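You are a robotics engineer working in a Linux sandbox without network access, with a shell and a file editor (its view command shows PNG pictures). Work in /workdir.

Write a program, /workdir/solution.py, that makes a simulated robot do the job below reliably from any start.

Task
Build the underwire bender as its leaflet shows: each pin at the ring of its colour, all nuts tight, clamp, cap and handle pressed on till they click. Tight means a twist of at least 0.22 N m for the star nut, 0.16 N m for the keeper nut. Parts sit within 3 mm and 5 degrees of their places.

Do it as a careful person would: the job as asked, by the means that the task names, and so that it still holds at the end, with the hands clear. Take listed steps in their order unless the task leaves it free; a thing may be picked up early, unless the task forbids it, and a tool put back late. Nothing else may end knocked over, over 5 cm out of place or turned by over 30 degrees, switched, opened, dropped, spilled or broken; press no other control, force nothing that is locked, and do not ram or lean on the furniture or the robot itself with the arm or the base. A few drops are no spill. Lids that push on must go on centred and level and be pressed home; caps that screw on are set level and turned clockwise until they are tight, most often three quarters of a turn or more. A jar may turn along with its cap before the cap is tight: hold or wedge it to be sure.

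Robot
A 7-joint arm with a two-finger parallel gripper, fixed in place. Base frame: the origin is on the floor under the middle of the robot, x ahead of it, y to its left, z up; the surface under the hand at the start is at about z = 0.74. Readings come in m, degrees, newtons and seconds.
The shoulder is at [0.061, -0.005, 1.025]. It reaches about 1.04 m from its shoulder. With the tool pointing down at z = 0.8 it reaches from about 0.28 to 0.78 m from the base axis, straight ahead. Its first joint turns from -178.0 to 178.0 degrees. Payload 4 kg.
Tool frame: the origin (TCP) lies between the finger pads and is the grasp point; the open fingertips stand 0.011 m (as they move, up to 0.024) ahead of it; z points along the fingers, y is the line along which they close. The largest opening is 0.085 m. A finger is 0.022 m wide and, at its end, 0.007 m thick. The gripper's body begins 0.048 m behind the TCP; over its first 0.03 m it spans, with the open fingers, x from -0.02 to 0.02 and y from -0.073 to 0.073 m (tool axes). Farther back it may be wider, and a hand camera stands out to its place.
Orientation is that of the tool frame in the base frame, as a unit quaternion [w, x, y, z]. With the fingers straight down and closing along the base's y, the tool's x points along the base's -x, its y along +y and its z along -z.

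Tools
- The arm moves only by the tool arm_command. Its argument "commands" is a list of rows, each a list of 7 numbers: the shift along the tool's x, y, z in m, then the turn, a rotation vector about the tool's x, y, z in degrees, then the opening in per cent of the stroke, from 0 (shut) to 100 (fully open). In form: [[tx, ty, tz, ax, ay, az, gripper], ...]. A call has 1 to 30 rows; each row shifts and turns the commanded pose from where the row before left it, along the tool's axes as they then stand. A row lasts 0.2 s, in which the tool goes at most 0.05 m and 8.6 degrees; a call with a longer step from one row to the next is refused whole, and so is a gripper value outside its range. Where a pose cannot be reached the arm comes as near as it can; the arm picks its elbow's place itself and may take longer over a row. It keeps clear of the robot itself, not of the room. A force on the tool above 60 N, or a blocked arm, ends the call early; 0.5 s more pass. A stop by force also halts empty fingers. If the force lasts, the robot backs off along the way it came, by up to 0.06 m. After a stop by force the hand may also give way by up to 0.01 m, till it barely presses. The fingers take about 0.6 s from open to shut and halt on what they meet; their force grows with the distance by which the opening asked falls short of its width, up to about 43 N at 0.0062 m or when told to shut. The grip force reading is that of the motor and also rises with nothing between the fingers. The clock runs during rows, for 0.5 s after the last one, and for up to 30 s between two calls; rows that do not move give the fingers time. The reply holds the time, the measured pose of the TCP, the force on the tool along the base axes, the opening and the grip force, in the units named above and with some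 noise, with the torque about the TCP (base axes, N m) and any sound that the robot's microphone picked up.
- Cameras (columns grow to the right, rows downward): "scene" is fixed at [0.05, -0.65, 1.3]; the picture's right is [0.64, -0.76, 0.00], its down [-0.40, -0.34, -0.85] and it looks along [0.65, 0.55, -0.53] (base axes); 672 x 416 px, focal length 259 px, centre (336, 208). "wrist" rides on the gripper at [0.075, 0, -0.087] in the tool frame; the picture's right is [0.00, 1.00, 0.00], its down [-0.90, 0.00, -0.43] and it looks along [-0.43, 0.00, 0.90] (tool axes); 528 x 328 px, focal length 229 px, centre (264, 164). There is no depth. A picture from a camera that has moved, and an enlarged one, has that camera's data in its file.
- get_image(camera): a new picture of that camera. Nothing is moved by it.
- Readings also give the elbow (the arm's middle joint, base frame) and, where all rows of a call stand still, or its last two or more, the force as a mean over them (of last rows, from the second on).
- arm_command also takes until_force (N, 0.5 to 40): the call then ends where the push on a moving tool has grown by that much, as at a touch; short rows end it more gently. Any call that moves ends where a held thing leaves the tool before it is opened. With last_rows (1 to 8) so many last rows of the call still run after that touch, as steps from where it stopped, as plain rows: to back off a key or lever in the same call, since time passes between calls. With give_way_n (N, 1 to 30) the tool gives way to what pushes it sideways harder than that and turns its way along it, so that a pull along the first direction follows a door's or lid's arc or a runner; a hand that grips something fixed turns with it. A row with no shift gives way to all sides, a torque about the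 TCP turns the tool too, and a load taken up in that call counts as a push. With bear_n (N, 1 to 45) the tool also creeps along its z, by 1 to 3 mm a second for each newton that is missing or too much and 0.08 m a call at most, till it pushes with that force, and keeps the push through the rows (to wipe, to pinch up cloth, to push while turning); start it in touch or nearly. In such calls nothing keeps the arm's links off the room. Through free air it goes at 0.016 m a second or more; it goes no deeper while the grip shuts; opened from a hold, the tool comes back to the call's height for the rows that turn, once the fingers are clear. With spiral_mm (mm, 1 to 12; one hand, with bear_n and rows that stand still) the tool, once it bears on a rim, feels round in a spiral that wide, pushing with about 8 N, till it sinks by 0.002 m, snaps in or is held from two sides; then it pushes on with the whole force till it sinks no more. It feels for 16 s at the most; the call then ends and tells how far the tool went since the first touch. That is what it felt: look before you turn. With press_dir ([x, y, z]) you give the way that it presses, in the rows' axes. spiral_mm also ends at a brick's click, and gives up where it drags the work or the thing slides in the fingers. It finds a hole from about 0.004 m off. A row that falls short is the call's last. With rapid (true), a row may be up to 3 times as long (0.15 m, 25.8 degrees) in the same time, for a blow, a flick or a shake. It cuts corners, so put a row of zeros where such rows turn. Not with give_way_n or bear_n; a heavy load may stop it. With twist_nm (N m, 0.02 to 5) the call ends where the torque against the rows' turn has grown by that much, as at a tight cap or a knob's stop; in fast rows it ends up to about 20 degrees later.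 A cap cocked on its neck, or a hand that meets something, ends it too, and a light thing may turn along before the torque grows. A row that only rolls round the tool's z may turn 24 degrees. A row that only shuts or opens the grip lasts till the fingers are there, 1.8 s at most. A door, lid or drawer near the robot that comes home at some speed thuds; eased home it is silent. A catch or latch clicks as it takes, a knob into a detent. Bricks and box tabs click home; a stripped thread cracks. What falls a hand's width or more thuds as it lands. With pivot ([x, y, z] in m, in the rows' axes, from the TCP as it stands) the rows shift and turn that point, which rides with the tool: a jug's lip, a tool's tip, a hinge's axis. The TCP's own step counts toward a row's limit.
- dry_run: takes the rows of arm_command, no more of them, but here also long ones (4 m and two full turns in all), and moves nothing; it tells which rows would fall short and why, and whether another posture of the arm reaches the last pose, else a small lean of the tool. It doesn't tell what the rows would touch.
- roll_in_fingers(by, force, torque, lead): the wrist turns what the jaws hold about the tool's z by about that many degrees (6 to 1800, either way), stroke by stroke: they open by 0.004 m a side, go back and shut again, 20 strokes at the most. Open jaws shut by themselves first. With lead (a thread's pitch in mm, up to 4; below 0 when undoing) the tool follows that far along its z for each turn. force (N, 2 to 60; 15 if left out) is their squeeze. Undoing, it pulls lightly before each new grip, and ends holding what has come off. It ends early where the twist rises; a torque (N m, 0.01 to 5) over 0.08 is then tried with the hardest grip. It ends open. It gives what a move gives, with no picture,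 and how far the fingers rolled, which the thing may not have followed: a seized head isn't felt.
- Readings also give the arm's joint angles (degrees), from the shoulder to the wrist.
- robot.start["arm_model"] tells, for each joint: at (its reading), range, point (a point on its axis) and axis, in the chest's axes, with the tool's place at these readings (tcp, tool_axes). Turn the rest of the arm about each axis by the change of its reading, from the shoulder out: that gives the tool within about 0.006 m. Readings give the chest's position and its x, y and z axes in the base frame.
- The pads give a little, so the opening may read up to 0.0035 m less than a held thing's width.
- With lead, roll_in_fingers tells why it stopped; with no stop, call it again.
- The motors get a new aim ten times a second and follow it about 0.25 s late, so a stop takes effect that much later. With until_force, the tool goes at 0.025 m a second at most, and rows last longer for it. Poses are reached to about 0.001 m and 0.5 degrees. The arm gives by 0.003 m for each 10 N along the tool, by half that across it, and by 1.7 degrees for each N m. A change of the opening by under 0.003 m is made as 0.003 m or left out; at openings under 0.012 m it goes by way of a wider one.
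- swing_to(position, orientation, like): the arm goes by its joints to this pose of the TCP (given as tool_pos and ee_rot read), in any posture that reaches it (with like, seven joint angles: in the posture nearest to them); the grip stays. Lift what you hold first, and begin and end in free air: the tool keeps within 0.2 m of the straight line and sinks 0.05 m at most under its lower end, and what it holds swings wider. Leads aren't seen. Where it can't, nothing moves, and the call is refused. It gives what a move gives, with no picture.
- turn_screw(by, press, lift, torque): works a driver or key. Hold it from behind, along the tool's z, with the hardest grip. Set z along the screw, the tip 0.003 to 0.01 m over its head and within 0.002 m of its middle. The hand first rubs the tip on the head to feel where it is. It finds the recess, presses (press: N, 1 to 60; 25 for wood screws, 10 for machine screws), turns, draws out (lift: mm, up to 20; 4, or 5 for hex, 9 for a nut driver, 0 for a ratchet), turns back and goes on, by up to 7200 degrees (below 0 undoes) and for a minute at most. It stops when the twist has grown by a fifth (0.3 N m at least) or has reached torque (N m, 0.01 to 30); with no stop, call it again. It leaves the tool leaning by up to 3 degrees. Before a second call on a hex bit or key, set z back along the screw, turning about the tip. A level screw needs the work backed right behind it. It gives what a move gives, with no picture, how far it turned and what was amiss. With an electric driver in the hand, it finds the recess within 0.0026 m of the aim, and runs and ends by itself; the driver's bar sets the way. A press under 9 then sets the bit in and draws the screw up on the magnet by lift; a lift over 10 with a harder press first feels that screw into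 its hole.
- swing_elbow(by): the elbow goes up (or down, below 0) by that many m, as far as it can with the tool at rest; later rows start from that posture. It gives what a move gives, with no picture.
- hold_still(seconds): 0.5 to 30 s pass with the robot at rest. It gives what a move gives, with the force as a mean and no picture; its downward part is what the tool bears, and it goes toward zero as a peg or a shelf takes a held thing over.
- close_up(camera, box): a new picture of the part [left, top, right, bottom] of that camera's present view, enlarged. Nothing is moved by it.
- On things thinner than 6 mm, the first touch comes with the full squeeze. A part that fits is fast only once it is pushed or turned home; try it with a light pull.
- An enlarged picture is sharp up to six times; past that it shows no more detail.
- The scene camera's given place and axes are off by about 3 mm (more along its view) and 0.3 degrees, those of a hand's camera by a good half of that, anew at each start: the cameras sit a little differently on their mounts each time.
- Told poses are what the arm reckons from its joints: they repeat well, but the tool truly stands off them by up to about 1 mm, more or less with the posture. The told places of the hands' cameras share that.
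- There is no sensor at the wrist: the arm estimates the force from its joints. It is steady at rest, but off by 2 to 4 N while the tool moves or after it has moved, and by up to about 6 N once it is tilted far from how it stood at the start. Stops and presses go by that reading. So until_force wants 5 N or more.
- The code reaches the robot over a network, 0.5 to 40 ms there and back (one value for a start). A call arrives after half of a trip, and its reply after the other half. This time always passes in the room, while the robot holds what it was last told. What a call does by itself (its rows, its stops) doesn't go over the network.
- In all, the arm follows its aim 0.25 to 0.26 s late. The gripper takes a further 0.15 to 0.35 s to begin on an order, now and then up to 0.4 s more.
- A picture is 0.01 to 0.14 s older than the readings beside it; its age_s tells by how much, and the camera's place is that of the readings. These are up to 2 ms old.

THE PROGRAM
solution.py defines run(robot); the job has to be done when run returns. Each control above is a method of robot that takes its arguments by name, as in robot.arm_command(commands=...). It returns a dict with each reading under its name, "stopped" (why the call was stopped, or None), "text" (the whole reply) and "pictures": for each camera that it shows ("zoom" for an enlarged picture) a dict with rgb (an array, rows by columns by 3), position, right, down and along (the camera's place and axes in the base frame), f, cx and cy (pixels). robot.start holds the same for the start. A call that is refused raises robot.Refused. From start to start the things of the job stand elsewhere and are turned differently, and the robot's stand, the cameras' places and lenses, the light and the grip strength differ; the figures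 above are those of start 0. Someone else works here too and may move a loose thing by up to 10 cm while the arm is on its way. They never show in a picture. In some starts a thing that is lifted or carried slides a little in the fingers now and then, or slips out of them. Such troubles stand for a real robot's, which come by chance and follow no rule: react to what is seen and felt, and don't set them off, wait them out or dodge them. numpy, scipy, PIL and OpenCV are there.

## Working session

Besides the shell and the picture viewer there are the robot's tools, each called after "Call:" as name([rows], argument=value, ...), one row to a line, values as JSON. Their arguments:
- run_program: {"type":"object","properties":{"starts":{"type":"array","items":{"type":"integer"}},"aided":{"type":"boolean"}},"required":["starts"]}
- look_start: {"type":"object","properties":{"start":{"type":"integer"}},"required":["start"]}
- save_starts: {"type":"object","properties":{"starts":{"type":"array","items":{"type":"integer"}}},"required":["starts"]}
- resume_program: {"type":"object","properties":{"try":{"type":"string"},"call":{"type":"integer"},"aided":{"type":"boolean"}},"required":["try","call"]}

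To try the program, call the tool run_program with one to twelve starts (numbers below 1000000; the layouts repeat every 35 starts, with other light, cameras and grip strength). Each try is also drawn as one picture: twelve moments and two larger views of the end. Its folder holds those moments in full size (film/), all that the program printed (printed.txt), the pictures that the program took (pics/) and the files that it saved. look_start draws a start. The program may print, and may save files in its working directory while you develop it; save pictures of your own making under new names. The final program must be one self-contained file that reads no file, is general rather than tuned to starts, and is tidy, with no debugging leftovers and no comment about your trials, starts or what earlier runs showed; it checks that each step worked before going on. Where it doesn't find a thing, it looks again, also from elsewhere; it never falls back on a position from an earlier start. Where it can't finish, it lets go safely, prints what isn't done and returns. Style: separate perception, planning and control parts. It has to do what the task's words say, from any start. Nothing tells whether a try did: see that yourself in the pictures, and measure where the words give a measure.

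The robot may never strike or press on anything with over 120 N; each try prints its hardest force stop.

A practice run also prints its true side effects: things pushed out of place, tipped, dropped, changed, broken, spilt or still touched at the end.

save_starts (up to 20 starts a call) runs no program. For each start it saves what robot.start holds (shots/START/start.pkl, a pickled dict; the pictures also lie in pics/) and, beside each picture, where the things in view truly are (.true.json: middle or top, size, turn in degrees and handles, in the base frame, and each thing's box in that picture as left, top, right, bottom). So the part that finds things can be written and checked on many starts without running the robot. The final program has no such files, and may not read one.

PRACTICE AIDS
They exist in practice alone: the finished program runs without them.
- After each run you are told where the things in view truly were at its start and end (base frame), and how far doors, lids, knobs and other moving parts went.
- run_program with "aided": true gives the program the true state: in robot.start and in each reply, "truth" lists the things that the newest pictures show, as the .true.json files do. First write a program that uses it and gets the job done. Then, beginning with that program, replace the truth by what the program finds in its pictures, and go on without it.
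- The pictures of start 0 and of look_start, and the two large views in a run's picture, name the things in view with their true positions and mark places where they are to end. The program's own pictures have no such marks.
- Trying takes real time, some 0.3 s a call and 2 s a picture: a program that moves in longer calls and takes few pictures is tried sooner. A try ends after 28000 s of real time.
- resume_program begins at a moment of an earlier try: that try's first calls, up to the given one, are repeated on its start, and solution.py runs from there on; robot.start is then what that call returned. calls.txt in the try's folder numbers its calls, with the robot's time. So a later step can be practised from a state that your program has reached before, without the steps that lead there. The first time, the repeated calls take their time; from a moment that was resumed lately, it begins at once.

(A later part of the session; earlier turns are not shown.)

```bash
cd /workdir && cat src/c_vision.py src/e_plan.py
```

```text
# ======================================================================== perception

class View:
    """A picture with the pose of its camera (x right, y down, z along the view)."""

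    def __init__(self, picture, tool, mount, opening):
        axes = np.column_stack([picture["right"], picture["down"], picture["along"]])
        self.tool = frame(tool[:3, 3], Rotation.from_matrix(axes).as_matrix() @ MOUNT[:3, :3].T)
        self.pose, self.opening = self.tool @ mount, opening
        self.f, self.centre = picture["f"], np.array([picture["cx"], picture["cy"]]) - 0.5
        self.rgb = np.asarray(picture["rgb"], np.float32)
        self.size = np.array(self.rgb.shape[1::-1])
        self.smooth = cv2.GaussianBlur(self.rgb, (0, 0), 0.7)
        self.screens = [(Shape(*[block(*box) for box in finger_boxes(opening) + BODY_BOXES[:1]]), self.tool)]

    @property
    def eye(self):
        return self.pose[:3, 3]

    def project(self, points, pose=None):
        local = carry(inverse(self.pose if pose is None else pose), points)
        return self.centre + self.f * local[..., :2] / np.maximum(local[..., 2:], 1e-3)

    def rays(self, pixels):
        pixels = np.asarray(pixels, float)
        local = np.concatenate([(pixels - self.centre) / self.f, np.ones_like(pixels[..., :1])], -1)
        return local @ self.pose[:3, :3].T

    def on_level(self, pixels, z):
        rays = self.rays(pixels)
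        return self.eye + rays * ((z - self.eye[2]) / rays[..., 2:])

    def pixel_size(self, point):
        return max((point - self.eye) @ self.pose[:3, 2], 0.02) / self.f

    def shows(self, points, border=3.0):
        """Which points lie in the picture and are not behind a known screen such as a finger."""
        pixels = self.project(points)
        shown = ((pixels > border) & (pixels < self.size - 1 - border)).all(-1)
        for shape, pose in self.screens:
            back = inverse(pose)
            shown[shown] = ~shape.blocks(carry(back, points[shown]), carry(back, self.eye))
        return shown

    @cached_property
    def clear(self):
        """1 where the picture shows the room, 0 where it shows the hand."""
        mask = np.ones(self.size[::-1], np.float32)
        for box in finger_boxes(self.opening) + BODY_BOXES[:1]:
            corners = np.array(list(itertools.product(box[:2], box[2:4], box[4:]))) * MM
            pixels = np.clip(self.project(carry(self.tool, corners)), -8000, 8000).astype(np.int32)
            cv2.fillConvexPoly(mask, cv2.convexHull(pixels), 0.0)
        return cv2.erode(mask, np.ones((7, 7), np.uint8))


def grain_of(tone):
    """Edge direction at each pixel as cosine and sine of twice its angle, scaled by its clearness."""
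    gx = cv2.Sobel(tone, cv2.CV_32F, 1, 0, scale=0.125)
    gy = cv2.Sobel(tone, cv2.CV_32F, 0, 1, scale=0.125)
    total = np.ones((1, 3), np.float32)
    xx, yy, xy = (cv2.transform(product, total) for product in (gx * gx, gy * gy, gx * gy))
    return np.dstack([xx - yy, 2.0 * xy]) / (xx + yy + 0.04)[..., None]


def sample(image, pixels):
    """Interpolated values of an image at an array of pixel positions."""
    pixels = np.asarray(pixels, np.float32)
    count, width = pixels.size // 2, 1024
    grid = np.zeros((-(-count // width) * width, 2), np.float32)
    grid[:count] = pixels.reshape(-1, 2)
    values = cv2.remap(image, grid.reshape(-1, width, 2), None, cv2.INTER_LINEAR, borderMode=cv2.BORDER_REPLICATE)
    return values.reshape(len(grid), -1)[:count].reshape(pixels.shape[:-1] + image.shape[2:])


def visible_edges(view, shape, pose, spacing=4.0):
    """Edge points and tangents of a shape, in its own frame, that a view shows."""
    step = spacing * view.pixel_size(carry(pose, shape.middle))
    points, tangents = shape.edges(carry(inverse(pose), view.eye), step)
    shown = view.shows(carry(pose, points))
    return points[shown], tangents[shown]


def image_normals(view, points, tangents):
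    pixels = view.project(points)
    ahead = unit(view.project(points + 0.1 * MM * tangents) - pixels)
    return pixels, np.stack([-ahead[..., 1], ahead[..., 0]], -1)


def edge_peaks(view, pixels, normals, reach):
    """Offsets (px) and strengths (0 to 1) of the picture's edges along each normal."""
    offsets = np.arange(-np.ceil(reach) - 2.0, np.ceil(reach) + 2.5)
    sideways = np.stack([normals[:, 1], -normals[:, 0]], 1)
    line = pixels[:, None] + offsets[None, :, None] * normals[:, None]
    colours = sum(sample(view.smooth, line + side * sideways[:, None]) for side in (-1.5, 0.0, 1.5)) / 3.0
    slope = np.linalg.norm(colours[:, 2:] - colours[:, :-2], axis=2) / 2.0
    before, here, after = slope[:, :-2], slope[:, 1:-1], slope[:, 2:]
    peak = (here >= before) & (here > after)
    fine = np.where(peak, 0.5 * (before - after) / np.minimum(before - 2.0 * here + after, -1e-6), 0.0)
    return offsets[2:-2] + fine, peak * here ** 2 / (here ** 2 + 0.09 * (colours[:, 2:-2].mean(2) + 8.0))


def pull_of_edges(offsets, strengths, moved, width):
    """For each sample: how far the nearby edges pull it, and how much that counts."""
    apart = offsets - moved[:, None]
    weights = strengths * np.exp(-0.5 * (apart / width) ** 2)
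    total = weights.sum(1)
    return (weights * apart).sum(1) / (total + 1e-9), total / (total + 0.25)


def settle(matches, spread, offset, widths):
    """Linear fit of sample motions to edges. matches: (jacobian, offsets, strengths) per view."""
    step = np.zeros(len(spread))
    for width in widths:
        system, side = np.diag(1.0 / spread ** 2), -(offset + step) / spread ** 2
        for jacobian, offsets, strengths in matches:
            pull, weight = pull_of_edges(offsets, strengths, jacobian @ step, width)
            weighted = jacobian.T * (weight / max(width, 1.0) ** 2 / 4.0)
            system, side = system + weighted @ jacobian, side + weighted @ pull
        step = step + np.linalg.solve(system, side)
    return step


def motion_jacobian(view, points, normals, pivot):
    """Motion of each point along its image normal for a shift and a turn about the pivot."""
    local = carry(inverse(view.pose), points)
    slope = np.column_stack([normals, -(normals * local[:, :2]).sum(1) / local[:, 2]]) * (view.f / local[:, 2:])
    slope = slope @ view.pose[:3, :3].T
    return np.hstack([slope, np.cross(points - pivot, slope)])


def edge_support(views, shape, pose):
    """Share of the shape's edges that the pictures confirm."""
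    support = []
    for view in views:
        points, tangents = visible_edges(view, shape, pose)
        if len(points):
            pixels, normals = image_normals(view, carry(pose, points), tangents @ pose[:3, :3].T)
            offsets, strengths = edge_peaks(view, pixels, normals, 3.0)
            support.append((strengths * np.exp(-0.5 * (offsets / 1.2) ** 2)).max(1))
    return float(np.concatenate(support).mean()) if support else 0.0


def align(views, shape, pose, freedom, reach=6.0, pivot=None):
    """Moves a pose until the shape's edges lie on those of the pictures.

    freedom: rows of (shift, turn vector), each as long as that motion is uncertain.
    """
    freedom = np.asarray(freedom, float)
    moved = np.zeros(len(freedom))
    for width in (reach, max(reach / 2.5, 1.5), 1.2):
        centre = carry(pose, shape.middle) if pivot is None else pivot
        matches = []
        for view in views:
            points, tangents = visible_edges(view, shape, pose)
            if len(points) > 5:
                points = carry(pose, points)
                pixels, normals = image_normals(view, points, tangents @ pose[:3, :3].T)
                jacobian = motion_jacobian(view, points, normals, centre) @ freedom.T
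                matches.append((jacobian, *edge_peaks(view, pixels, normals, 2.5 * width + 1.0)))
        step = settle(matches, np.ones(len(freedom)), moved, np.geomspace(width, max(width / 2.0, 0.8), 8))
        pose, moved = nudged(pose, step @ freedom, centre), moved + step
    return pose


def freedoms(shifts=(), turns=()):
    """Rows for align: shift vectors in m and turn vectors in degrees."""
    return [[*s, 0.0, 0.0, 0.0] for s in shifts] + [[0.0, 0.0, 0.0, *np.radians(t)] for t in turns]


class Chart:
    """A level map of the bench: its frame lies on the bench top, columns run along x, rows along y."""

    def __init__(self, origin, low, high, cell):
        self.origin, self.low, self.cell = origin, np.array(low, float), cell
        self.size = tuple(int(count) for count in (np.array(high) - low) / cell)

    def cells(self, points):
        return (carry(inverse(self.origin), points)[..., :2] - self.low) / self.cell

    def points(self, cells, level=0.0):
        places = self.low + np.asarray(cells) * self.cell
        return carry(self.origin, np.concatenate([places, np.full_like(places[..., :1], level)], -1))

    def lay(self, view, image, level):
        """An image of a view, drawn on the plane at that height over the bench."""
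        plane = np.array([[self.cell, 0, self.low[0]], [0, self.cell, self.low[1]], [0, 0, level], [0, 0, 1]])
        lens = np.array([[view.f, 0, view.centre[0]], [0, view.f, view.centre[1]], [0, 0, 1]])
        homography = lens @ (inverse(view.pose) @ self.origin)[:3] @ plane
        return cv2.warpPerspective(image, homography, self.size, flags=cv2.INTER_LINEAR | cv2.WARP_INVERSE_MAP)

    def trust(self, view, level):
        """How much a view tells about each cell: most where it looks straight down at it."""
        rows, columns = np.indices(view.clear.shape, np.float32)
        steepness = np.clip(-unit(view.rays(np.dstack([columns, rows])))[..., 2], 0.0, 1.0)
        weight = (view.clear * np.clip(steepness - 0.55, 0.0, 1.0) ** 2).astype(np.float32)
        weight[:2] = weight[-2:] = weight[:, :2] = weight[:, -2:] = 0.0
        return cv2.erode(self.lay(view, weight, level), np.ones((3, 3), np.uint8))

    def grain(self, views, level):
        """Edge directions that the views agree on at that height."""
        total, weights = 0.0, 0.004
        for view in views:
            weight = self.trust(view, level)[..., None]
            total, weights = total + weight * grain_of(self.lay(view, np.sqrt(view.smooth + 8.0), level)), weights + weight
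        return cv2.GaussianBlur(total / weights, (0, 0), 0.8)


def stencil(points, tangents, cell):
    """Edge points (about the origin) drawn as a filter that answers to matching edge directions."""
    half = int(np.abs(points[:, :2]).max() / cell) + 2
    image = np.zeros((2 * half + 1, 2 * half + 1, 2), np.float32)
    angle = 2.0 * np.arctan2(tangents[:, 1], tangents[:, 0])
    column, row = np.round(points[:, :2] / cell + half).astype(int).T
    np.add.at(image, (row, column), -np.column_stack([np.cos(angle), np.sin(angle)]) / len(points))
    return image


def answer(image, kernel):
    return cv2.transform(np.dstack([cv2.filter2D(image[..., k], -1, kernel[..., k], borderType=cv2.BORDER_CONSTANT)
                                    for k in range(2)]), np.ones((1, 2), np.float32))


def peaks(score, count, apart):
    """Cells (column, row) of the highest local maxima."""
    top = (score == cv2.dilate(score, np.ones((2 * apart + 1, 2 * apart + 1), np.uint8))) & (score > 0.0)
    rows, columns = np.nonzero(top)
    order = np.argsort(-score[rows, columns])[:count]
    return list(zip(columns[order], rows[order]))


def on_bench(spread, turn_spread=0.0, rise=0.0):
    """Freedoms of a thing that stays level."""
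    return freedoms([(spread, 0, 0), (0, spread, 0), (0, 0, rise)], [(0, 0, turn_spread)])


def find_plate(view, bench_z):
    """The base plate's pose in a wide picture of the bench, with the share of its edges that were seen."""
    middle = view.on_level(view.size * (0.5, 0.35), bench_z)
    chart = Chart(flat(*middle[:2], bench_z), (-0.55, -0.55), (0.55, 0.55), 3.0 * MM)
    grain = cv2.GaussianBlur(chart.grain([view], PLATE_THICKNESS), (0, 0), 0.8)
    points, tangents = PLATE.edges(10.0 * UP, 1.5 * MM)
    top = np.abs(points[:, 2]) < MM
    guesses = []
    for yaw in range(0, 360, 3):
        rotation = turn("z", yaw)
        score = answer(grain, stencil(points[top] @ rotation.T, tangents[top] @ rotation.T, chart.cell))
        guesses += [(score[row, column], column, row, yaw) for column, row in peaks(score, 2, 15)]
    fits = []
    for _, column, row, yaw in sorted(guesses, reverse=True)[:12]:
        pose = flat(*chart.points((column, row), PLATE_THICKNESS), yaw)
        pose = align([view], PLATE, pose, on_bench(6 * MM, 3.0, 4 * MM), 4.0)
        fits.append((edge_support([view], PLATE, pose), pose))
    return max(fits, key=lambda fit: fit[0], default=(0.0, None))


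# ======================================================================== planning

def tool_rotation(azimuth, tilt=0.0, roll=0.0):
    """Fingers down with the camera toward the azimuth; a positive tilt leans the fingers that way."""
    return turn("z", azimuth) @ turn("y", -tilt) @ turn("x", 180.0 + roll)


def tool_angles(pose):
    azimuth, pitch, roll = Rotation.from_matrix(pose[:3, :3] @ turn("x", 180.0)).as_euler("ZYX", degrees=True)
    return np.array([azimuth, -pitch, roll])


class Reach:
    """The arm's kinematics in its elbow-up posture."""

    def __init__(self, start):
        chest = frame(start["chest position"], np.array(start["chest axes"]).T)
        points = carry(chest, start["arm_model"]["point"])
        self.shoulder = np.array([*points[0, :2], points[1, 2]])
        self.upper, self.fore = np.linalg.norm(points[3] - points[1]), np.linalg.norm(points[5] - points[3])
        self.hand = np.linalg.norm(carry(chest, start["arm_model"]["tcp"]) - points[5])

    def bearing(self, point):
        return np.degrees(np.arctan2(point[1] - self.shoulder[1], point[0] - self.shoulder[0]))

    def radius(self, point):
        return np.linalg.norm(np.asarray(point)[..., :2] - self.shoulder[:2], axis=-1)

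    def joints(self, poses):
        """Joint angles for an array of tool poses; the elbow's is negative where they are too far."""
        poses = np.asarray(poses)
        wrist = poses[:, :3, 3] - self.hand * poses[:, :3, 2] - self.shoulder
        span, a, b = np.linalg.norm(wrist, axis=1), self.upper, self.fore
        base = np.arctan2(wrist[:, 1], wrist[:, 0])
        elbow = np.arccos(np.clip((span ** 2 - a * a - b * b) / (2 * a * b), -1.0, 1.0))
        shoulder = np.arccos(wrist[:, 2] / span) - np.arctan2(b * np.sin(elbow), a + b * np.cos(elbow))
        forearm = Rotation.from_euler("ZY", np.column_stack([base, shoulder + elbow])).as_matrix()
        rest = forearm.transpose(0, 2, 1) @ poses[:, :3, :3] @ turn("z", 180.0)
        return np.degrees(np.column_stack([
            base, shoulder, 0.0 * base, np.where(span < a + b, elbow, -1.0), -np.arctan2(rest[:, 1, 2], rest[:, 0, 2]),
            np.arccos(np.clip(rest[:, 2, 2], -1.0, 1.0)), -np.arctan2(rest[:, 2, 1], -rest[:, 2, 0])]))

    def slack(self, poses):
        """Degrees left to the nearest joint limit or singular posture."""
        q = self.joints(poses)
        return np.min([170.0 - np.abs(q[:, 0]), q[:, 3] - 14.0, 141.0 - q[:, 3], 130.0 - np.abs(q[:, 4]),
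                       q[:, 5] - 12.0, 114.0 - q[:, 5], 166.0 - np.abs(q[:, 6])], axis=0)

    def blend(self, start, goal, inward=0.0):
        """Poses along a line that bows inward by that much; the wrist turns the way that stays inside its range."""
        ends = [tool_angles(pose) for pose in (start, goal)]
        for angles, pose in zip(ends, (start, goal)):
            bearing = self.bearing(pose[:3, 3])
            angles[0] = bearing + wrapped(angles[0] - bearing)
        way = goal[:3, 3] - start[:3, 3]
        bow = inward * unit((self.shoulder - start[:3, 3] - way / 2.0) * (1.0, 1.0, 0.0))
        count = int(max((np.linalg.norm(way) + 2.0 * inward) / 0.02, np.linalg.norm(ends[1] - ends[0]) / 4.0)) + 1
        return [frame(start[:3, 3] + share * way + 4.0 * share * (1.0 - share) * bow,
                      tool_rotation(*(ends[0] + share * (ends[1] - ends[0])))) for share in np.arange(1, count + 1) / count]
```

```bash
cd /workdir && cat src/f_grasp.py src/g_control.py
```

```text
FINGER_GAP = 4.0 * MM
HOVER = 50.0 * MM
TILTS = (0, 10, -10, 20, -20, 30, -30, 35, -35, 40, -40, 45, -45, 50, 55)


def hand_boxes(*openings):
    """Rows of (low corner, high corner) in the tool frame."""
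    boxes = np.array([box for opening in openings for box in finger_boxes(opening)] + BODY_BOXES) * MM
    return np.stack([boxes[:, 0::2], boxes[:, 1::2]], 1)


def load_box(shape, hold):
    points = carry(hold, shape.surface)
    return np.array([[points.min(0), points.max(0)]])


def spans(tool, boxes):
    """Lowest and highest coordinates of each box in the base frame."""
    middles, halves = carry(tool, boxes.mean(1)), (boxes[:, 1] - boxes[:, 0]) / 2.0 @ np.abs(tool[:3, :3]).T
    return middles - halves, middles + halves


def clearance(tool, boxes, points, limit, above=-np.inf):
    """Least distance, up to the limit, from the boxes to those points that stand above a height."""
    low, high = spans(tool, boxes)
    least, most = low.min(0) - limit, high.max(0) + limit
    points = points[points[:, 2] > max(least[2], above)]
    points = points[((points > least) & (points < most)).all(1)]
    local, found = carry(inverse(tool), points).astype(np.float32), limit
    for box, bottom in zip(boxes.astype(np.float32), low[:, 2]):
        near = local[points[:, 2] > bottom - limit]
        if len(near):
            gaps = np.maximum(np.maximum(box[0] - near, near - box[1]), 0.0)
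            found = min(found, float(np.sqrt(np.einsum("ij,ij->i", gaps, gaps).min())))
    return found


def pinch_azimuths(pinch, pose):
    """The tool's azimuths at which level jaws meet the faces squarely."""
    if pinch.across is None and abs(pose[2, 2]) > 0.96:
        return np.arange(0.0, 360.0, 10.0)
    across = unit(np.cross(pose[:3, 2], UP)) if pinch.across is None else pose[:3, :3] @ pinch.across
    return heading(across) + np.array([-90.0, 90.0]) if abs(across[2]) < 0.25 else np.empty(0)


def pinch_pose(pinch, pose, azimuth, tilt, floor):
    """The tool's pose for a pinch: the pads cover the faces and stay off the bench."""
    point = carry(pose, np.array(pinch.point) * MM)
    depth = pinch.depth * MM if pose[2, 2] > 0.96 else min(point[2] - floor - 1.5 * MM, 12.0 * MM)
    rotation, tip = tool_rotation(azimuth, tilt), fingertip(pinch.width * MM)
    anchor = rotation @ (-PAD_HALF_WIDTH * np.clip(tilt / 50.0, -1.0, 1.0), 0.0, tip)
    corner = rotation @ (-PAD_HALF_WIDTH * np.sign(tilt), 0.0, tip)
    return frame(point - (anchor[0], anchor[1], depth + corner[2]), rotation)


def squared_up(hold, pinch):
    """A part's pose in the tool frame once the closing pads have centred and squared it."""
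    point = carry(hold, np.array(pinch.point) * MM)
    if pinch.across is None:
        axis = hold[:3, 2]
        step = np.cross(axis, unit(axis * (1.0, 0.0, 1.0)))
    else:
        across = unit(hold[:3, :3] @ pinch.across)
        step = np.cross(across, (0.0, np.sign(across[1]), 0.0))
    return nudged(hold, np.array([0.0, -point[1], 0.0, *step]), point)


@dataclass
class Move:
    """A way to take a part and to set it down."""
    pinch: Pinch
    pick: np.ndarray
    hold: np.ndarray
    place: np.ndarray
    cost: float

    @property
    def opening(self):
        return min(self.pinch.width * MM + 2.0 * FINGER_GAP, STROKE)


class Planner:
    """Chooses grasps, places and routes that the arm can reach and that keep the hand clear."""
    AMPLE, LEAST, ROUTE_GAP = 9.0 * MM, 1.5 * MM, 14.0 * MM

    def __init__(self, reach, bench):
        self.reach, self.bench = reach, bench

    def posture_costs(self, tools, rise):
        """What each pose costs the arm, there and that much higher up."""
        tools = np.array(tools)
        raised = tools.copy()
        raised[:, 2, 3] += rise
        slack = np.minimum(self.reach.slack(tools), self.reach.slack(raised))
        lean = np.degrees(np.arccos(np.clip(-tools[:, 2, 2], -1.0, 1.0)))
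        wrist = self.reach.joints(tools)[:, 6]
        costs = (lean / 12.0) ** 2 + (wrist / 100.0) ** 2 + 0.02 * np.maximum(16.0 - slack, 0.0) ** 2
        return np.where(slack > 0.0, costs, np.inf)

    def crowding(self, tool, boxes, points):
        """What the hand's nearness to other things costs at a grasp."""
        bottoms = spans(tool, boxes)[0][:, 2]
        pads, body = bottoms[:-len(BODY_BOXES)].min(), bottoms[-len(BODY_BOXES):].min()
        gap = clearance(tool, boxes, points, self.AMPLE, min(pads, body - 2.0 * self.AMPLE))
        if body - self.bench.z < 2.0 * self.AMPLE or gap < self.LEAST:
            return np.inf
        return 0.5 * ((self.AMPLE - gap) / MM) ** 2

    def cheapest(self, tools, costs, boxes, points):
        best = (np.inf, None)
        for index in np.argsort(costs):
            if costs[index] >= best[0]:
                break
            total = costs[index] + self.crowding(tools[index], boxes, points)
            if total < best[0]:
                best = (total, tools[index])
        return best

    def grasps(self, part):
        """(cost, pinch, tool pose) of the grasps within reach, the cheapest first."""
        found = [(pinch, pinch_pose(pinch, part.pose, azimuth, tilt, self.bench.z)) for pinch in PINCHES[part.name]
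                 for azimuth in pinch_azimuths(pinch, part.pose) for tilt in TILTS]
        costs = self.posture_costs([tool for _, tool in found], HOVER) if found else []
        return sorted(((cost + pinch.cost, pinch, tool) for cost, (pinch, tool) in zip(costs, found) if cost < np.inf),
                      key=lambda grasp: grasp[0])

    def placing(self, part, pinch, hold, goals, rise, most_lean, points):
        """(cost, tool pose) of the best way to bring a held part to one of the goals, given as (cost, pose)."""
        spins = [flat(0, 0, 0, spin) for spin in (range(0, 360, 10) if part.is_round else [0])]
        tools = np.array([goal @ spin for _, goal in goals for spin in spins]) @ inverse(hold)
        costs = np.repeat([cost for cost, _ in goals], len(spins)) + self.posture_costs(tools, rise)
        costs[(-tools[:, 2, 2] < np.cos(np.radians(most_lean + 0.5))) | (np.abs(tools[:, 2, 1]) > 0.1)] = np.inf
        width = pinch.width * MM
        return self.cheapest(tools, costs, hand_boxes(width, width + 2.0 * FINGER_GAP), points)

    def move(self, part, goals, rise, most_lean):
        """The cheapest way to take a part to one of the goals, or None."""
        points, own = self.bench.obstacles(part), carry(part.pose, part.shape.surface)
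        if not goals:
            return None
        best, known = Move(None, None, None, None, np.inf), {}
        for cost, pinch, tool in self.grasps(part):
            if cost >= best.cost:
                break
            hold = squared_up(inverse(tool) @ part.pose, pinch)
            key = (pinch, *np.round(hold[:3, 2:] if part.is_round else hold[:3], 3).ravel())
            if key not in known:
                known[key] = self.placing(part, pinch, hold, goals, rise, most_lean, points)
            cost, place = cost + known[key][0], known[key][1]
            if cost < best.cost:
                width = pinch.width * MM
                opened = min(width + 2.0 * FINGER_GAP, STROKE)
                cost += self.crowding(tool, hand_boxes(width, opened), points)
                if cost < best.cost and clearance(tool, hand_boxes(opened), own, MM) >= 0.8 * MM:
                    best = Move(pinch, tool, hold, place, cost)
        return best if best.cost < np.inf else None

    def spots(self, part):
        """(cost, point) of a few free places on the bench where the arm works at ease."""
        grid = np.mgrid[-0.36:0.36:0.012, -0.2:0.12:0.012].reshape(2, -1).T
        points = carry(self.bench.plate, np.column_stack([grid, np.full(len(grid), -PLATE_THICKNESS)]))
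        room = cKDTree(self.bench.obstacles(part)[:, :2]).query(points[:, :2], distance_upper_bound=0.2)[0]
        room = np.minimum(room, 0.2) - part.shape.size.max() / 2.0
        costs = (np.maximum(0.045 - room, 0.0) / 0.01) ** 2 + np.linalg.norm(points - part.middle, axis=1) / 0.2
        costs += (np.maximum(np.abs(self.reach.radius(points) - 0.5) - 0.08, 0.0) / 0.02) ** 2
        costs[room < 0.012] = np.inf
        found = []
        while len(found) < 4 and costs.min() < np.inf:
            index = costs.argmin()
            found.append((costs[index], points[index]))
            costs[np.linalg.norm(points - points[index], axis=1) < 0.06] = np.inf
        return found

    def standing(self, part):
        """Goals that stand a part upright on a free place."""
        yaws = [0.0] if part.is_round else np.arange(0.0, 360.0, 15.0)
        middle = frame(-part.shape.middle * (1.0, 1.0, 0.0))
        return [(cost, flat(*point, yaw) @ middle) for cost, point in self.spots(part) for yaw in yaws]

    def lying(self, part):
        """Goals that lay a round part down so that it can next be taken from its top end and stood up."""
        pinch, points, goals = PINCHES[part.name][0], self.bench.obstacles(part), []
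        boxes = hand_boxes(pinch.width * MM + 2.0 * FINGER_GAP)
        for (cost, point), azimuth in itertools.product(self.spots(part), range(0, 360, 20)):
            axes = turn("z", azimuth) @ turn("y", -90.0)
            goal = frame(point + part.shape.size[0] / 2.0 * UP - axes @ part.shape.middle, axes)
            tool = pinch_pose(pinch, goal, azimuth, 45.0, self.bench.z)
            cost += self.posture_costs([tool], HOVER)[0]
            if cost < np.inf:
                goals.append((cost + self.crowding(tool, boxes, points), goal))
        return [goal for goal in goals if goal[0] < np.inf]

    def route(self, start, goal, boxes, without=None):
        """Waypoints up, across and down, as low as keeps the hand and its load clear."""
        points = self.bench.obstacles(without)
        floor = self.bench.z + self.ROUTE_GAP - min(spans(frame(rotation=end[:3, :3]), boxes)[0][:, 2].min() for end in (start, goal))
        lowest = max(start[2, 3], goal[2, 3], floor)
        for rise, inward in itertools.product((0.0, 0.015, 0.03, 0.05, 0.08, 0.12, 0.2), (0.0, 0.06, 0.14)):
            ends = [shifted(end, (lowest + rise - end[2, 3]) * UP) for end in (start, goal)]
            across = self.reach.blend(*ends, inward)
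            if self.reach.slack(ends + across).min() > min(0.0, self.reach.slack([start, goal]).min()) - 4.0 and all(
                    clearance(tool, boxes, points, self.ROUTE_GAP) >= self.ROUTE_GAP for tool in across):
                return [ends[0], *across, goal]
        raise Trouble("there is no clear way for the hand")

# ======================================================================== control

class Arm:
    """The robot's controls, in terms of tool poses in the base frame."""
    ROW_SHIFT, ROW_TURN, ROWS = 0.045, 8.2, 30

    def __init__(self, robot):
        self.robot = robot
        self.mount = MOUNT
        self.opening = STROKE
        self.sounds = []
        self._read(robot.start)
        self.aim = self.pose
        picture = robot.start["pictures"]["wrist"]
        self.focal, self.frame_size = picture["f"], np.array(picture["rgb"].shape[1::-1], float)

    def _read(self, reply):
        w, x, y, z = reply["ee_rot"]
        self.pose = frame(reply["tool_pos"], Rotation.from_quat([x, y, z, w]).as_matrix())
        self.width, self.force = reply["grip_width"], np.array(reply["force"])
        self.joints, self.stopped, self.reply = reply["joint angles"], reply["stopped"], reply

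    def call(self, control, **arguments):
        try:
            reply = getattr(self.robot, control)(**arguments)
        except self.robot.Refused as refusal:
            raise Trouble(f"{control} was refused: {refusal}") from refusal
        if "tool_pos" in reply:
            self._read(reply)
        return reply

    def _row(self, shift=(0.0, 0.0, 0.0), rotation=(0.0, 0.0, 0.0)):
        return [float(value) for value in (*shift, *rotation, 100.0 * self.opening / STROKE)]

    def _rows(self, waypoints, pace):
        """Rows through the waypoints, with the pose that each leads to; short hops are joined."""
        rows, at = [], self.aim
        for index, goal in enumerate(waypoints):
            if len(waypoints) > index + 1 and self._on_the_way(at, goal, waypoints[index + 1], pace):
                continue
            distance, angle = gap_between(at, goal)
            count = max(int(np.ceil(max(distance / pace, angle / self.ROW_TURN))), 1)
            shift = (goal[:3, 3] - at[:3, 3]) / count
            rotation = Rotation.from_matrix(at[:3, :3].T @ goal[:3, :3]).as_rotvec() / count
            for _ in range(count):
                row = self._row(at[:3, :3].T @ shift, np.degrees(rotation))
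                at = frame(at[:3, 3] + shift, at[:3, :3] @ cv2.Rodrigues(rotation)[0])
                rows.append((row, at))
        return rows

    def _on_the_way(self, at, via, goal, pace):
        distance, angle = gap_between(at, goal)
        detour = gap_between(at, via)[0] + gap_between(via, goal)[0] - distance
        return distance < pace and angle < self.ROW_TURN and detour < 0.1 * MM

    def follow(self, waypoints, rest=3, pace=ROW_SHIFT, **options):
        """Moves through the waypoints and rests; tells whether it came to the end of them."""
        rows = self._rows(waypoints, pace)
        rows += [(self._row(), rows[-1][1] if rows else self.aim)] * rest
        for first in range(0, len(rows), self.ROWS):
            batch = rows[first:first + self.ROWS]
            self.call("arm_command", commands=[row for row, _ in batch], **options)
            self.aim = batch[-1][1]
            if self.stopped:
                self.aim = self.pose
                return False
        return True

    def glide(self, waypoints, rest=3):
        """A move through free air, after which the reckoned aim is trimmed to the readings."""
        if not self.follow(waypoints, rest):
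            raise Trouble(f"a free move was stopped: {self.stopped}")
        distance, angle = gap_between(self.aim, self.pose)
        if rest and (distance > 1.2 * MM or angle > 0.8):
            self.aim = self.pose

    def swing(self, pose, joints):
        x, y, z, w = Rotation.from_matrix(pose[:3, :3]).as_quat()
        self.call("swing_to", position=[float(v) for v in pose[:3, 3]], orientation=[float(v) for v in (w, x, y, z)],
                  like=[float(v) for v in joints])
        self.aim = self.pose

    def grip(self, opening):
        self.opening = float(np.clip(opening, 0.0, STROKE))
        self.call("arm_command", commands=[self._row()])

    def look(self, point=None, span=None):
        """A wrist picture; with a point and a span (m), enlarged to show that much around it."""
        zoom, size = 1.0, self.frame_size
        if span is not None:
            local = carry(inverse(self.pose @ self.mount), point)
            zoom = float(np.clip(size[1] * local[2] / (self.focal * span), 1.0, 6.0))
        if zoom > 1.1:
            half = size / zoom / 2.0
            middle = np.clip(size / 2.0 + self.focal * local[:2] / local[2], half, size - half)
            box = [float(value) for value in (*(middle - half), *(middle + half))]
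            picture = self.call("close_up", camera="wrist", box=box)["pictures"]["zoom"]
        else:
            picture = self.call("get_image", camera="wrist")["pictures"]["wrist"]
        return View(picture, self.pose, self.mount, self.width)
```

```bash
cd /workdir && cat exp/log.py exp/phys.py exp/p3.py exp/he.py exp/survey1.py; cat build.py dev.py
```

```text
import pickle as _pickle, time as _time
np.set_printoptions(precision=2, suppress=True, linewidth=200)
_count=[0]; TAG=['']
_look=Arm.look
def _logged(self,*a,**k):
    view=_look(self,*a,**k)
    _count[0]+=1
    pic=dict(self._picture); pic['rgb']=cv2.imencode('.png',np.asarray(pic['rgb'])[...,::-1])[1].tobytes()
    _pickle.dump(dict(picture=pic,tool=self.pose,opening=self.width,mount=self.mount,truth=self._truth,time=self.reply['time']),open('v%03d_%s.pkl'%(_count[0],TAG[0].replace(' ','_')),'wb'))
    view.number=_count[0]
    return view
Arm.look=_logged
_call=Arm.call
def _called(self,control,**k):
    r=_call(self,control,**k)
    if r.get('pictures'): self._picture=list(r['pictures'].values())[0]; self._truth=r.get('truth')
    return r
Arm.call=_called
def tpose(t):
    sh=SHAPES[t['name']]
    if t['tilt']>60:
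        R=turn('z',t['yaw']-105)@turn('y',t['tilt'])
    else: R=turn('z',t['yaw'])
    return frame(np.array(t['centre'])-R@sh.middle,R)
class Bench:
    def __init__(s,plate,parts):
        s.plate,s.parts=plate,parts; s.z=plate[2,3]-PLATE_THICKNESS
        u,v=np.meshgrid(np.arange(-228,193,8.),np.arange(0,320,8.))
        leaf=np.dstack([u,145-u*0.07+v*0.5,-16+v*0.866]).reshape(-1,3)*MM
        rack=Shape(block(168,210,-25,105,-16,14)).surface
        s.fixed=carry(plate,np.vstack([leaf,rack,np.column_stack([np.arange(-0.6,0.6,0.005),np.full(240,-0.215),np.full(240,-0.016)]),PLATE.surface[PLATE.surface[:,2]>-0.015]]))
    def obstacles(s,without=None):
        return np.vstack([s.fixed]+[carry(p.pose,p.shape.surface) for p in s.parts if p is not without and p.pose is not None])
def say(arm,tag):
    r=arm.reply
    print(f"  {tag}: t={r['time']:.1f} err",(arm.pose-arm.aim)[:3,3]*1e3,'z %.1f'%(arm.pose[2,3]*1e3),'F',arm.force,'M',np.array(r['moment']),'w %.1f'%(arm.width*1e3),'gf',r['grasp_force'],arm.stopped,{k:r[k] for k in r if k not in ('stopped','text','time','tool_pos','ee_rot','force','moment','grip_width','grasp_force','joint angles','elbow','truth','pictures','chest position','chest axes',"joints allow a turn about the tool's z of")} or '')
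def trim(arm,goal,tol=0.35*MM,tries=3):
    for k in range(tries):
        err=goal[:3,3]-arm.pose[:3,3]
        if np.linalg.norm(err[:2])<tol: break
        arm.follow([shifted(arm.aim,err*(1,1,0))],rest=2)
    print('   trim',k,(goal-arm.pose)[:3,3]*1e3,round(gap_between(goal,arm.pose)[1],2))
def in_hand(view,part,hold):
    R=view.tool[:3,:3]; pose=view.tool@hold
    turns=[R[:,1]*3.0,R[:,0]*0.5]+([] if part.is_round else [pose[:3,2]*2.0])
    pose=align([view],part.shape,pose,freedoms([R[:,0]*2*MM,R[:,1]*0.7*MM,R[:,2]*0.1*MM],turns),6.0)
    return inverse(view.tool)@pose,edge_support([view],part.shape,pose)
class Job:
    def __init__(s,robot,state):
        s.arm=Arm(robot); s.reach=Reach(state['start']); s.arm.mount=state['mount']; s.arm.opening=state.get("opening",STROKE)
        s.bench=Bench(state['plate'],state['parts']); s.plan=Planner(s.reach,s.bench)
    def part(s,name,seated=False): return [p for p in s.bench.parts if p.name==name and p.seated==seated][0]
    def seat(s,step,plate=None):
        base=s.bench.plate if step.carrier is None else s.part(step.carrier,True).pose
        pose=base@frame(np.array(step.seat)*MM)
        return pose if plate is None else plate@inverse(s.bench.plate)@pose
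    def pick(s,part,move):
        arm=s.arm; arm.opening=move.opening
        arm.glide(s.plan.route(arm.aim,shifted(move.pick,HOVER*UP),hand_boxes(move.opening)))
        TAG[0]='pre '+part.name; view=arm.look(part.middle,part.shape.size.max()*1.2+0.03)
        lying=abs(part.pose[2,2])<0.9
        pose=align([view],part.shape,part.pose,on_bench(3*MM,3.0*(lying or not part.is_round),0.4*MM),10.0)
        print('  seen',(pose-part.pose)[:3,3]*1e3,round(yaw_of(pose)-yaw_of(part.pose),2),'support %.2f'%edge_support([view],part.shape,pose))
        pick=pose@inverse(part.pose)@move.pick; part.pose=pose
        arm.follow([shifted(pick,(HOVER-5*MM)*UP),shifted(pick,20*MM*UP)],rest=0,until_force=10)
        arm.follow([pick],until_force=8); say(arm,'down')
        arm.grip(0); say(arm,'grip')
        hold=squared_up(inverse(arm.pose)@pose,move.pinch)
        arm.glide([shifted(arm.aim,HOVER*UP)],rest=0); say(arm,'lift')
        return hold
    def bring(s,part,move,hold,step):
        arm=s.arm
        above=shifted(move.place,(step.entry+22)*MM*UP)
        arm.glide(s.plan.route(arm.aim,above,np.vstack([hand_boxes(arm.width),load_box(part.shape,hold)]),part))
        TAG[0]='hand '+part.name; view=arm.look(carry(arm.pose@hold,part.shape.middle),part.shape.size.max()*1.1+0.015)
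        _pickle.dump(hold,open('hold%03d.pkl'%view.number,'wb')); new,sup=in_hand(view,part,hold); print('  in hand',(new-hold)[:3,3]*1e3,np.degrees(Rotation.from_matrix(new[:3,:3]@hold[:3,:3].T).as_rotvec()),'support %.2f'%sup,'w',arm.width)
        hold=new
        TAG[0]='wide '+part.name; view=arm.look()
        view.screens+= [(part.shape,view.tool@hold)]+[(p.shape,p.pose) for p in s.bench.parts if p.seated]
        seat=s.seat(step)
        plate=align([view],PLATE,s.bench.plate,on_bench(1*MM,0.2,0.5*MM),3.0,pivot=seat[:3,3]); local=s.seat(step,plate)
        print('  plate',(local-seat)[:3,3]*1e3,'support %.2f'%edge_support([view],PLATE,plate))
        if step.carrier:
            car=s.part(step.carrier,True); start=plate@inverse(s.bench.plate)@car.pose
            view.screens=[x for x in view.screens if x[0] is not car.shape]+[(PLATE,plate)]
            got=align([view],car.shape,start,on_bench(0.5*MM,1.5,0.3*MM),4.0,pivot=start[:3,3]); new=got@frame(np.array(step.seat)*MM)
            print('  carrier',(new-local)[:3,3]*1e3,round(yaw_of(inverse(start)@got),2),'support %.2f'%edge_support([view],car.shape,got)); local=new
            car.pose=s.bench.plate@inverse(plate)@got
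        if part.is_round:
            now=arm.pose@hold; local=local@flat(0,0,0,yaw_of(inverse(local)@now))
        place=local@inverse(hold)
        ready=shifted(place,(step.entry+3)*MM*UP)
        arm.glide([ready]); trim(arm,ready)
        return place,hold
    def lower(s,place,force=10,deeper=1.0):
        arm=s.arm
        arm.follow([shifted(arm.aim,(place[2,3]-deeper*MM-arm.pose[2,3])*UP)],rest=0,until_force=force); say(arm,'lower')
        print('   left',(arm.pose-place)[:3,3]*1e3)
        return arm.pose[2,3]-place[2,3]
    def release(s,part,move,hold,step):
        arm=s.arm; arm.grip(move.opening); say(arm,'open')
        arm.glide([shifted(arm.aim,(step.entry*MM+0.035)*UP)]); 
        seat=s.seat(step); part.pose=seat; part.seated=True
        s.check(part,seat)
    def check(s,part,seat):
        arm=s.arm
        TAG[0]='post '+part.name; view=arm.look(part.middle,part.shape.size.max()*1.2+0.05)
        view.screens+=[(p.shape,p.pose) for p in s.bench.parts if p.seated and p is not part]+[(PLATE,s.bench.plate)]
        part.pose=align([view],part.shape,seat,on_bench(0.5*MM,1.0*(not part.is_round),1*MM),4.0)
        print('  post',(inverse(seat)@part.pose)[:3,3]*1e3,round(yaw_of(inverse(seat)@part.pose),2),'support %.2f'%edge_support([view],part.shape,part.pose),
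           [(np.round(carry(inverse(s.bench.plate),t['centre'])*1e3,1).tolist(),t['tilt'],t['yaw']) for t in view_truth(arm) if t['name']==part.name])
    def loose(s,step,lean=45):
        part=s.part(step.name); t=_time.process_time()
        move=s.plan.move(part,[(0,s.seat(step))],(step.entry+22)*MM,lean)
        for rep in range(3):
            if move is not None: break
            move=s.plan.move(part,s.plan.standing(part),HOVER,55) or s.plan.move(part,s.plan.lying(part),HOVER,55)
            print(step.name,'stage cost %.1f'%move.cost,tool_angles(move.pick),tool_angles(move.place),move.place[:3,3],'plan %.1f s'%(_time.process_time()-t))
            hold=s.pick(part,move); goal=move.place@move.hold; arm=s.arm
            arm.glide(s.plan.route(arm.aim,shifted(move.place,0.03*UP),np.vstack([hand_boxes(arm.width),load_box(part.shape,hold)]),part))
            TAG[0]='hand '+part.name; view=arm.look(carry(arm.pose@hold,part.shape.middle),part.shape.size.max()*1.1+0.015)
            _pickle.dump(hold,open('hold%03d.pkl'%view.number,'wb')); new,sup=in_hand(view,part,hold); print('  in hand',(new-hold)[:3,3]*1e3,np.degrees(Rotation.from_matrix(new[:3,:3]@hold[:3,:3].T).as_rotvec()),'support %.2f'%sup,'w',arm.width)
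            place=goal@inverse(new); print('   to',tool_angles(place)); arm.glide([shifted(place,0.008*UP)],rest=0); s.lower(place,6); arm.grip(move.opening); part.pose=goal
            arm.glide([shifted(arm.aim,HOVER*UP)],rest=0)
            move=s.plan.move(part,[(0,s.seat(step))],(step.entry+22)*MM,lean)
        print(step.name,'cost %.1f'%move.cost,tool_angles(move.pick),tool_angles(move.place),'plan %.1f s'%(_time.process_time()-t))
        hold=s.pick(part,move); place,hold=s.bring(part,move,hold,step)
        return part,move,hold,place
def view_truth(arm):
    t=arm._truth or []
    return t['things'] if isinstance(t,dict) else t
def dump(job,name,**extra):
    _pickle.dump(dict(plate=job.bench.plate,mount=job.arm.mount,opening=job.arm.opening,aim=job.arm.aim,time=job.arm.reply['time'],parts=[(p.name,p.pose,p.seated) for p in job.bench.parts],extra=extra),open(f'state_{name}.pkl','wb'))
def restore(robot,blob):
    import base64
    d=_pickle.loads(base64.b64decode(blob)); d['parts']=[Part(*p) for p in d['parts']]; d['start']=STATE['start']
    robot.start.setdefault('pictures',{})
    if 'wrist' not in robot.start['pictures']: robot.start['pictures']['wrist']=dict(f=228.6,rgb=np.zeros((328,528,3)))
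    job=Job(robot,d); job.arm.aim=d['aim']; return job,d['extra']
def tr(job,name): print('   truth',[(np.round(carry(inverse(job.bench.plate),t['centre'])*1e3,1).tolist(),t['tilt'],t['yaw']) for t in view_truth(job.arm) if t['name']==name])
def screw(job,part,by,lead,torque):
    arm=job.arm
    for k in range(3):
        r=arm.call('roll_in_fingers',by=by,force=15,torque=torque,lead=lead); print('   ',[l for l in r['text'].split('\n') if l.split(':')[0] not in ('time','tool_pos','ee_rot','force','mean force','chest position','chest axes','elbow')]); arm.aim=arm.pose; arm.opening=arm.width; say(arm,'roll')
        TAG[0]='roll'; arm.look(carry(arm.pose,(0,0,0.015)),0.08); tr(job,part.name)
        if r['fingers rolled']<by-5: break
        by=360
def run(robot):
    job,ex=restore(robot,BLOB); arm=job.arm; arm.aim=arm.pose; arm.opening=arm.width
    step=STEPS[4]; part=job.part('star nut')
    screw(job,part,720,1.5,0.3)
    arm.glide([shifted(arm.aim,0.045*UP)]); part.pose=job.seat(step); part.seated=True; job.check(part,part.pose); dump(job,'star')
    for n,step in list(enumerate(STEPS))[5:]:
        part,move,hold,place=job.loose(step,{'screw':0,'press':10,'loose':45}[step.fit])
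        left=job.lower(place,7); dump(job,f'touch{n}',place=place,hold=hold)
        if step.fit=='press':
            if left>3*MM:
                for k in range(3):
                    if job.lower(place,10)<3*MM: break
            tr(job,part.name)
            if step.name!='roller cap':
                arm.grip(move.opening); seat=place@hold; top=carry(seat,(0,0,part.shape.box[1,2]))
                R=tool_rotation(tool_angles(place)[0]); press=frame(top+fingertip(0)*UP,R)
                arm.glide([shifted(arm.aim,0.045*UP)]); part.pose=seat; job.check(part,seat); arm.grip(0)
                arm.glide([shifted(press,0.012*UP)]); place=press; hold=inverse(press)@seat
                job.lower(press,6)
            for k in range(12):
                arm.follow([shifted(arm.aim,-2.5*MM*UP)],rest=2); say(arm,'push'); print('     left',(arm.pose-place)[:3,3]*1e3)
                if arm.force[2]>45 or 'heard' in arm.reply: break
            TAG[0]='pushed'; arm.look(carry(arm.pose,(0,0,0.015)),0.08); tr(job,part.name)
            arm.follow([shifted(arm.aim,(arm.pose[2,3]-arm.aim[2,3]+2*MM)*UP)],rest=2); say(arm,'ease')
        elif step.fit=='screw':
            screw(job,part,1800,1.25,0.22)
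        elif left>3*MM:
            print('STUCK'); TAG[0]='stuck'; arm.look(); return
        job.release(part,move,hold,step); dump(job,f'done{n}')
from dev import *
def handeye(views,plate,mount=MOUNT,rot=True,shape=None):
    shape=shape or PLATE
    spread=np.array([3e-3]*3+[1e-9,1e-9,0.02]+[3e-3]*3+[0.004 if rot else 1e-9]*3); moved=np.zeros(12)
    for w in (5,3,2,1.5,1.2,1.2):
        M=[]
        for v in views:
            v.pose=v.tool@mount
            p,t=visible_edges(v,shape,plate,3.0)
            if len(p)<20: continue
            W=carry(plate,p); px,nr=image_normals(v,W,t@plate[:3,:3].T)
            J=motion_jacobian(v,W,nr,plate[:3,3]); K=-motion_jacobian(v,W,nr,v.eye); R=v.tool[:3,:3]
            M.append((np.hstack([J,K[:,:3]@R,K[:,3:]@R]),*edge_peaks(v,px,nr,2.5*w+1)))
        st=settle(M,spread,moved,np.geomspace(w,max(w/1.5,0.8),6)); moved+=st
        plate=nudged(plate,st[:6],plate[:3,3]); mount=nudged(mount,st[6:],mount[:3,3])
    for v in views: v.pose=v.tool@mount
    return plate,mount,moved
if __name__=='__main__':
  for run in sys.argv[1:]:
    P=pickle.load(open(f'runs/{run}/plate.pkl','rb'))['plate']
    V=loads(run,'survey')+loads(run,'hand')
    for rot in (False,True):
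        plate,mount,m=handeye(V,P,rot=rot)
        print(run,plate[:3,3]*1e3,round(yaw_of(plate),2),'mount',m[6:9]*1e3,np.degrees(m[9:]),round(edge_support(V,PLATE,plate),3))
    for v in V:
        if len(visible_edges(v,PLATE,plate)[0])>100:
            q=align([v],PLATE,plate,on_bench(2e-3,0.5,2e-3),2.0); print('   ',(q-plate)[:3,3]*1e3,round(yaw_of(q)-yaw_of(plate),2),round(edge_support([v],PLATE,q),2), (v.picture['position']-carry(v.tool,MOUNT[:3,3]))*1e3)
    pickle.dump((plate,mount),open(f'runs/{run}/he.pkl','wb'))
    sheet([draw(v,[(PLATE,plate)]) for v in V]+[v.rgb.astype(np.uint8) for v in loads(run,'fing')],f'v/{run}.png',4)
def viewpoint(reach, plate, x, y, height):
    spot=carry(plate,(x,y,-PLATE_THICKNESS))
    for az in (yaw_of(plate)+90,):
        for back in np.arange(0,0.3,0.02):
            bearing=reach.bearing(spot)
            eye=spot+height*UP-back*np.array([np.cos(np.radians(bearing)),np.sin(np.radians(bearing)),0])
            R=tool_rotation(az,25.5+np.degrees(np.arctan2(back,height))*0.7)
            pose=frame(eye-R@MOUNT[:3,3],R)
            if reach.slack([pose])[0]>2: return pose
    return None
def run(robot):
    arm=Arm(robot); reach=Reach(robot.start)
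    v=View(robot.start['pictures']['wrist'],arm.pose,MOUNT,arm.width)
    s,plate=find_plate(v,0.74); print('plate',s,plate[:3,3],yaw_of(plate))
    p=arm.pose[:3,3].copy(); p[2]=max(p[2],1.05)
    home=frame(p,tool_rotation(reach.bearing(p),25))
    arm.swing(home,reach.joints([home])[0])
    if s<0.65:
        TAG[0]='high'; arm.glide([home]); v=arm.look(); s,plate=find_plate(v,0.74); print('plate',s,plate[:3,3],yaw_of(plate))
    TAG[0]='survey'; views=[]
    for x,y in [(0.12,-0.09),(0.36,-0.09),(0.36,0.10),(0.12,0.10),(-0.12,0.10),(-0.36,0.10),(-0.36,-0.09),(-0.12,-0.09)]:
        pose=viewpoint(reach,plate,x,y,0.30)
        if pose is None: print('no view',x,y); continue
        arm.glide(reach.blend(arm.aim,pose)); views.append(arm.look()); print(x,y,tool_angles(pose),np.array(arm.joints),arm.reply['time'])
    plate=align(views,PLATE,plate,on_bench(3*MM,1,3*MM)); print('plate',edge_support(views,PLATE,plate),plate[:3,3]*1e3,yaw_of(plate))
    TAG[0]='hand'
    c=carry(plate,(-0.02,-0.03,0))
    b=reach.bearing(c)
    for az,h in [(-90,0.12),(0,0.12),(90,0.12),(150,0.12),(0,0.17)]:
        pose=frame(c+h*UP,tool_rotation(b+az,0))
        if reach.slack([pose])[0]<0: print('skip',az); continue
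        arm.glide(reach.blend(arm.aim,pose)); arm.look()
    TAG[0]='fing'
    for o in (0.04,0.02):
        arm.grip(o); arm.look(carry(arm.pose,(0.011,0,0.006)),0.06)
    _pickle.dump(dict(plate=plate,truth=robot.start.get('truth')),open('plate.pkl','wb'))
import glob,sys
text=''.join(open(f).read() for f in sorted(glob.glob('/workdir/src/[a-z]_*.py')))
for extra in sys.argv[1:]: text+='\n\n'+open(extra).read()
open('/workdir/solution.py','w').write(text)
compile(text,'solution.py','exec'); print(len(text.splitlines()),'lines')
import glob, json, pickle, sys, time
from PIL import Image
def _load():
    return '\n'.join(open(f).read() for f in sorted(glob.glob('/workdir/src/[a-z]_*.py')))
exec(compile(_load(),'src','exec'),globals())
def pic(path):
    if path.endswith('.png'): path=path[:-4]
    d=json.load(open(path+'.json')); d['rgb']=np.array(Image.open(path+'.png').convert('RGB')); return d
def toolpose(d):
    q=d['ee_rot']; return frame(d['tool_pos'],Rotation.from_quat([*q[1:],q[0]]).as_matrix())
def draw(view,items,scale=1,crop=None):
    im=cv2.resize(view.rgb.astype(np.uint8),None,fx=scale,fy=scale,interpolation=cv2.INTER_CUBIC)
    for k,(shape,pose) in enumerate(items):
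        p,t=visible_edges(view,shape,pose,5.0/scale)
        for u in view.project(carry(pose,p)):
            x,y=np.round((u+0.5)*scale-0.5).astype(int)
            im[max(y,0):y+1,max(x,0):x+1]=[(0,255,0),(255,0,255),(0,255,255)][k%3]
    return im
def sheet(ims,out,cols=3):
    h=max(i.shape[0] for i in ims); w=max(i.shape[1] for i in ims)
    W=np.zeros((h*((len(ims)+cols-1)//cols),w*cols,3),np.uint8)
    for k,i in enumerate(ims): W[(k//cols)*h:(k//cols)*h+i.shape[0],(k%cols)*w:(k%cols)*w+i.shape[1]]=i
    Image.fromarray(W).save(out)
def ortho(view,pose,z,x0,x1,y0,y1,s,grid=10):
    xs=np.arange(x0,x1,1/s); ys=np.arange(y1,y0,-1/s)
    X,Y=np.meshgrid(xs,ys)
    P=carry(pose,np.dstack([X,Y,np.full_like(X,z)])*MM)
    im=sample(view.rgb,view.project(P)).clip(0,255).astype(np.uint8).copy()
    if grid:
        for x in range(int(np.ceil(x0/grid))*grid,int(x1),grid):
            c=int(round((x-x0)*s)); im[::4,c]=(0,255,255); cv2.putText(im,str(x),(c+1,10),0,0.35,(255,255,0))
        for y in range(int(np.ceil(y0/grid+1e-6))*grid,int(y1),grid):
            c=int(round((y1-y)*s)); im[c,::4]=(0,255,255); cv2.putText(im,str(y),(1,c-1),0,0.35,(255,255,0))
    return im
def raw_edges(shape,eye,step):
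    found=[p for s in shape.solids for p in s.edges(eye,step)]
    return np.vstack([p for p,_ in found]),np.vstack([t for _,t in found])
def parfit(groups,build,P,sig,poses,psig=(1e-3,1e-3,1e-3,5e-3,5e-3,5e-3),widths=(6,4,3,2,1.5,1.2,1.2),common=(3e-3,3e-3,3e-3,0,0,0.03)):
    """groups: lists of views that share a pose; P params (mm); sig dict of free ones"""
    names=list(sig); P=dict(P); poses=list(poses); n=len(names); G=len(groups)
    spread=np.array([sig[k] for k in names]+list(psig)*G+[max(c,1e-9) for c in common]); moved=np.zeros(len(spread))
    for w in widths:
        shape=build(P); alts=[build({**P,k:P[k]+1e-4}) for k in names]; M=[]
        for g,views in enumerate(groups):
            pose=poses[g]
            for v in views:
                eye=carry(inverse(pose),v.eye); step=3.01*v.pixel_size(carry(pose,shape.middle))
                p,t=raw_edges(shape,eye,step); ok=~shape.blocks(p,eye)&v.shows(carry(pose,p))
                if ok.sum()<5: continue
                W=carry(pose,p[ok]); px,nr=image_normals(v,W,t[ok]@pose[:3,:3].T)
                Jm=motion_jacobian(v,W,nr,pose[:3,3]); J=np.zeros((ok.sum(),len(spread)))
                J[:,n+6*g:n+6*g+6]=Jm; J[:,-6:]=Jm
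                for i,a in enumerate(alts):
                    q,_=raw_edges(a,eye,step)
                    if q.shape==p.shape: J[:,i]=(((q-p)[ok]@pose[:3,:3].T)*Jm[:,:3]).sum(1)/1e-4
                M.append((J,*edge_peaks(v,px,nr,2.5*w+1)))
        st=settle(M,spread,moved,np.geomspace(w,max(w/1.5,0.8),5)); moved+=st
        for i,k in enumerate(names): P[k]+=st[i]
        poses=[nudged(poses[g],st[n+6*g:n+6*g+6]+st[-6:],poses[g][:3,3]) for g in range(G)]
    print({k:round(float(P[k]),2) for k in names})
    return P,poses

def view_of(d,mount=MOUNT): return View(d,toolpose(d),mount,d['grip_width'])

def load(path,mount=None):
    d=pickle.load(open(path,'rb')); p=d['picture']
    p['rgb']=cv2.imdecode(np.frombuffer(p['rgb'],np.uint8),1)[...,::-1].copy()
    v=View(p,d['tool'],d['mount'] if mount is None else mount,d['opening']); v.truth=d['truth']; v.told=d['tool']; v.picture=p; v.path=path
    return v
def loads(run,tag='',mount=None): return [load(f,mount) for f in sorted(glob.glob(f'/workdir/runs/{run}/v*_{tag}*.pkl'))]
np.set_printoptions(precision=2,suppress=True,linewidth=200)
```

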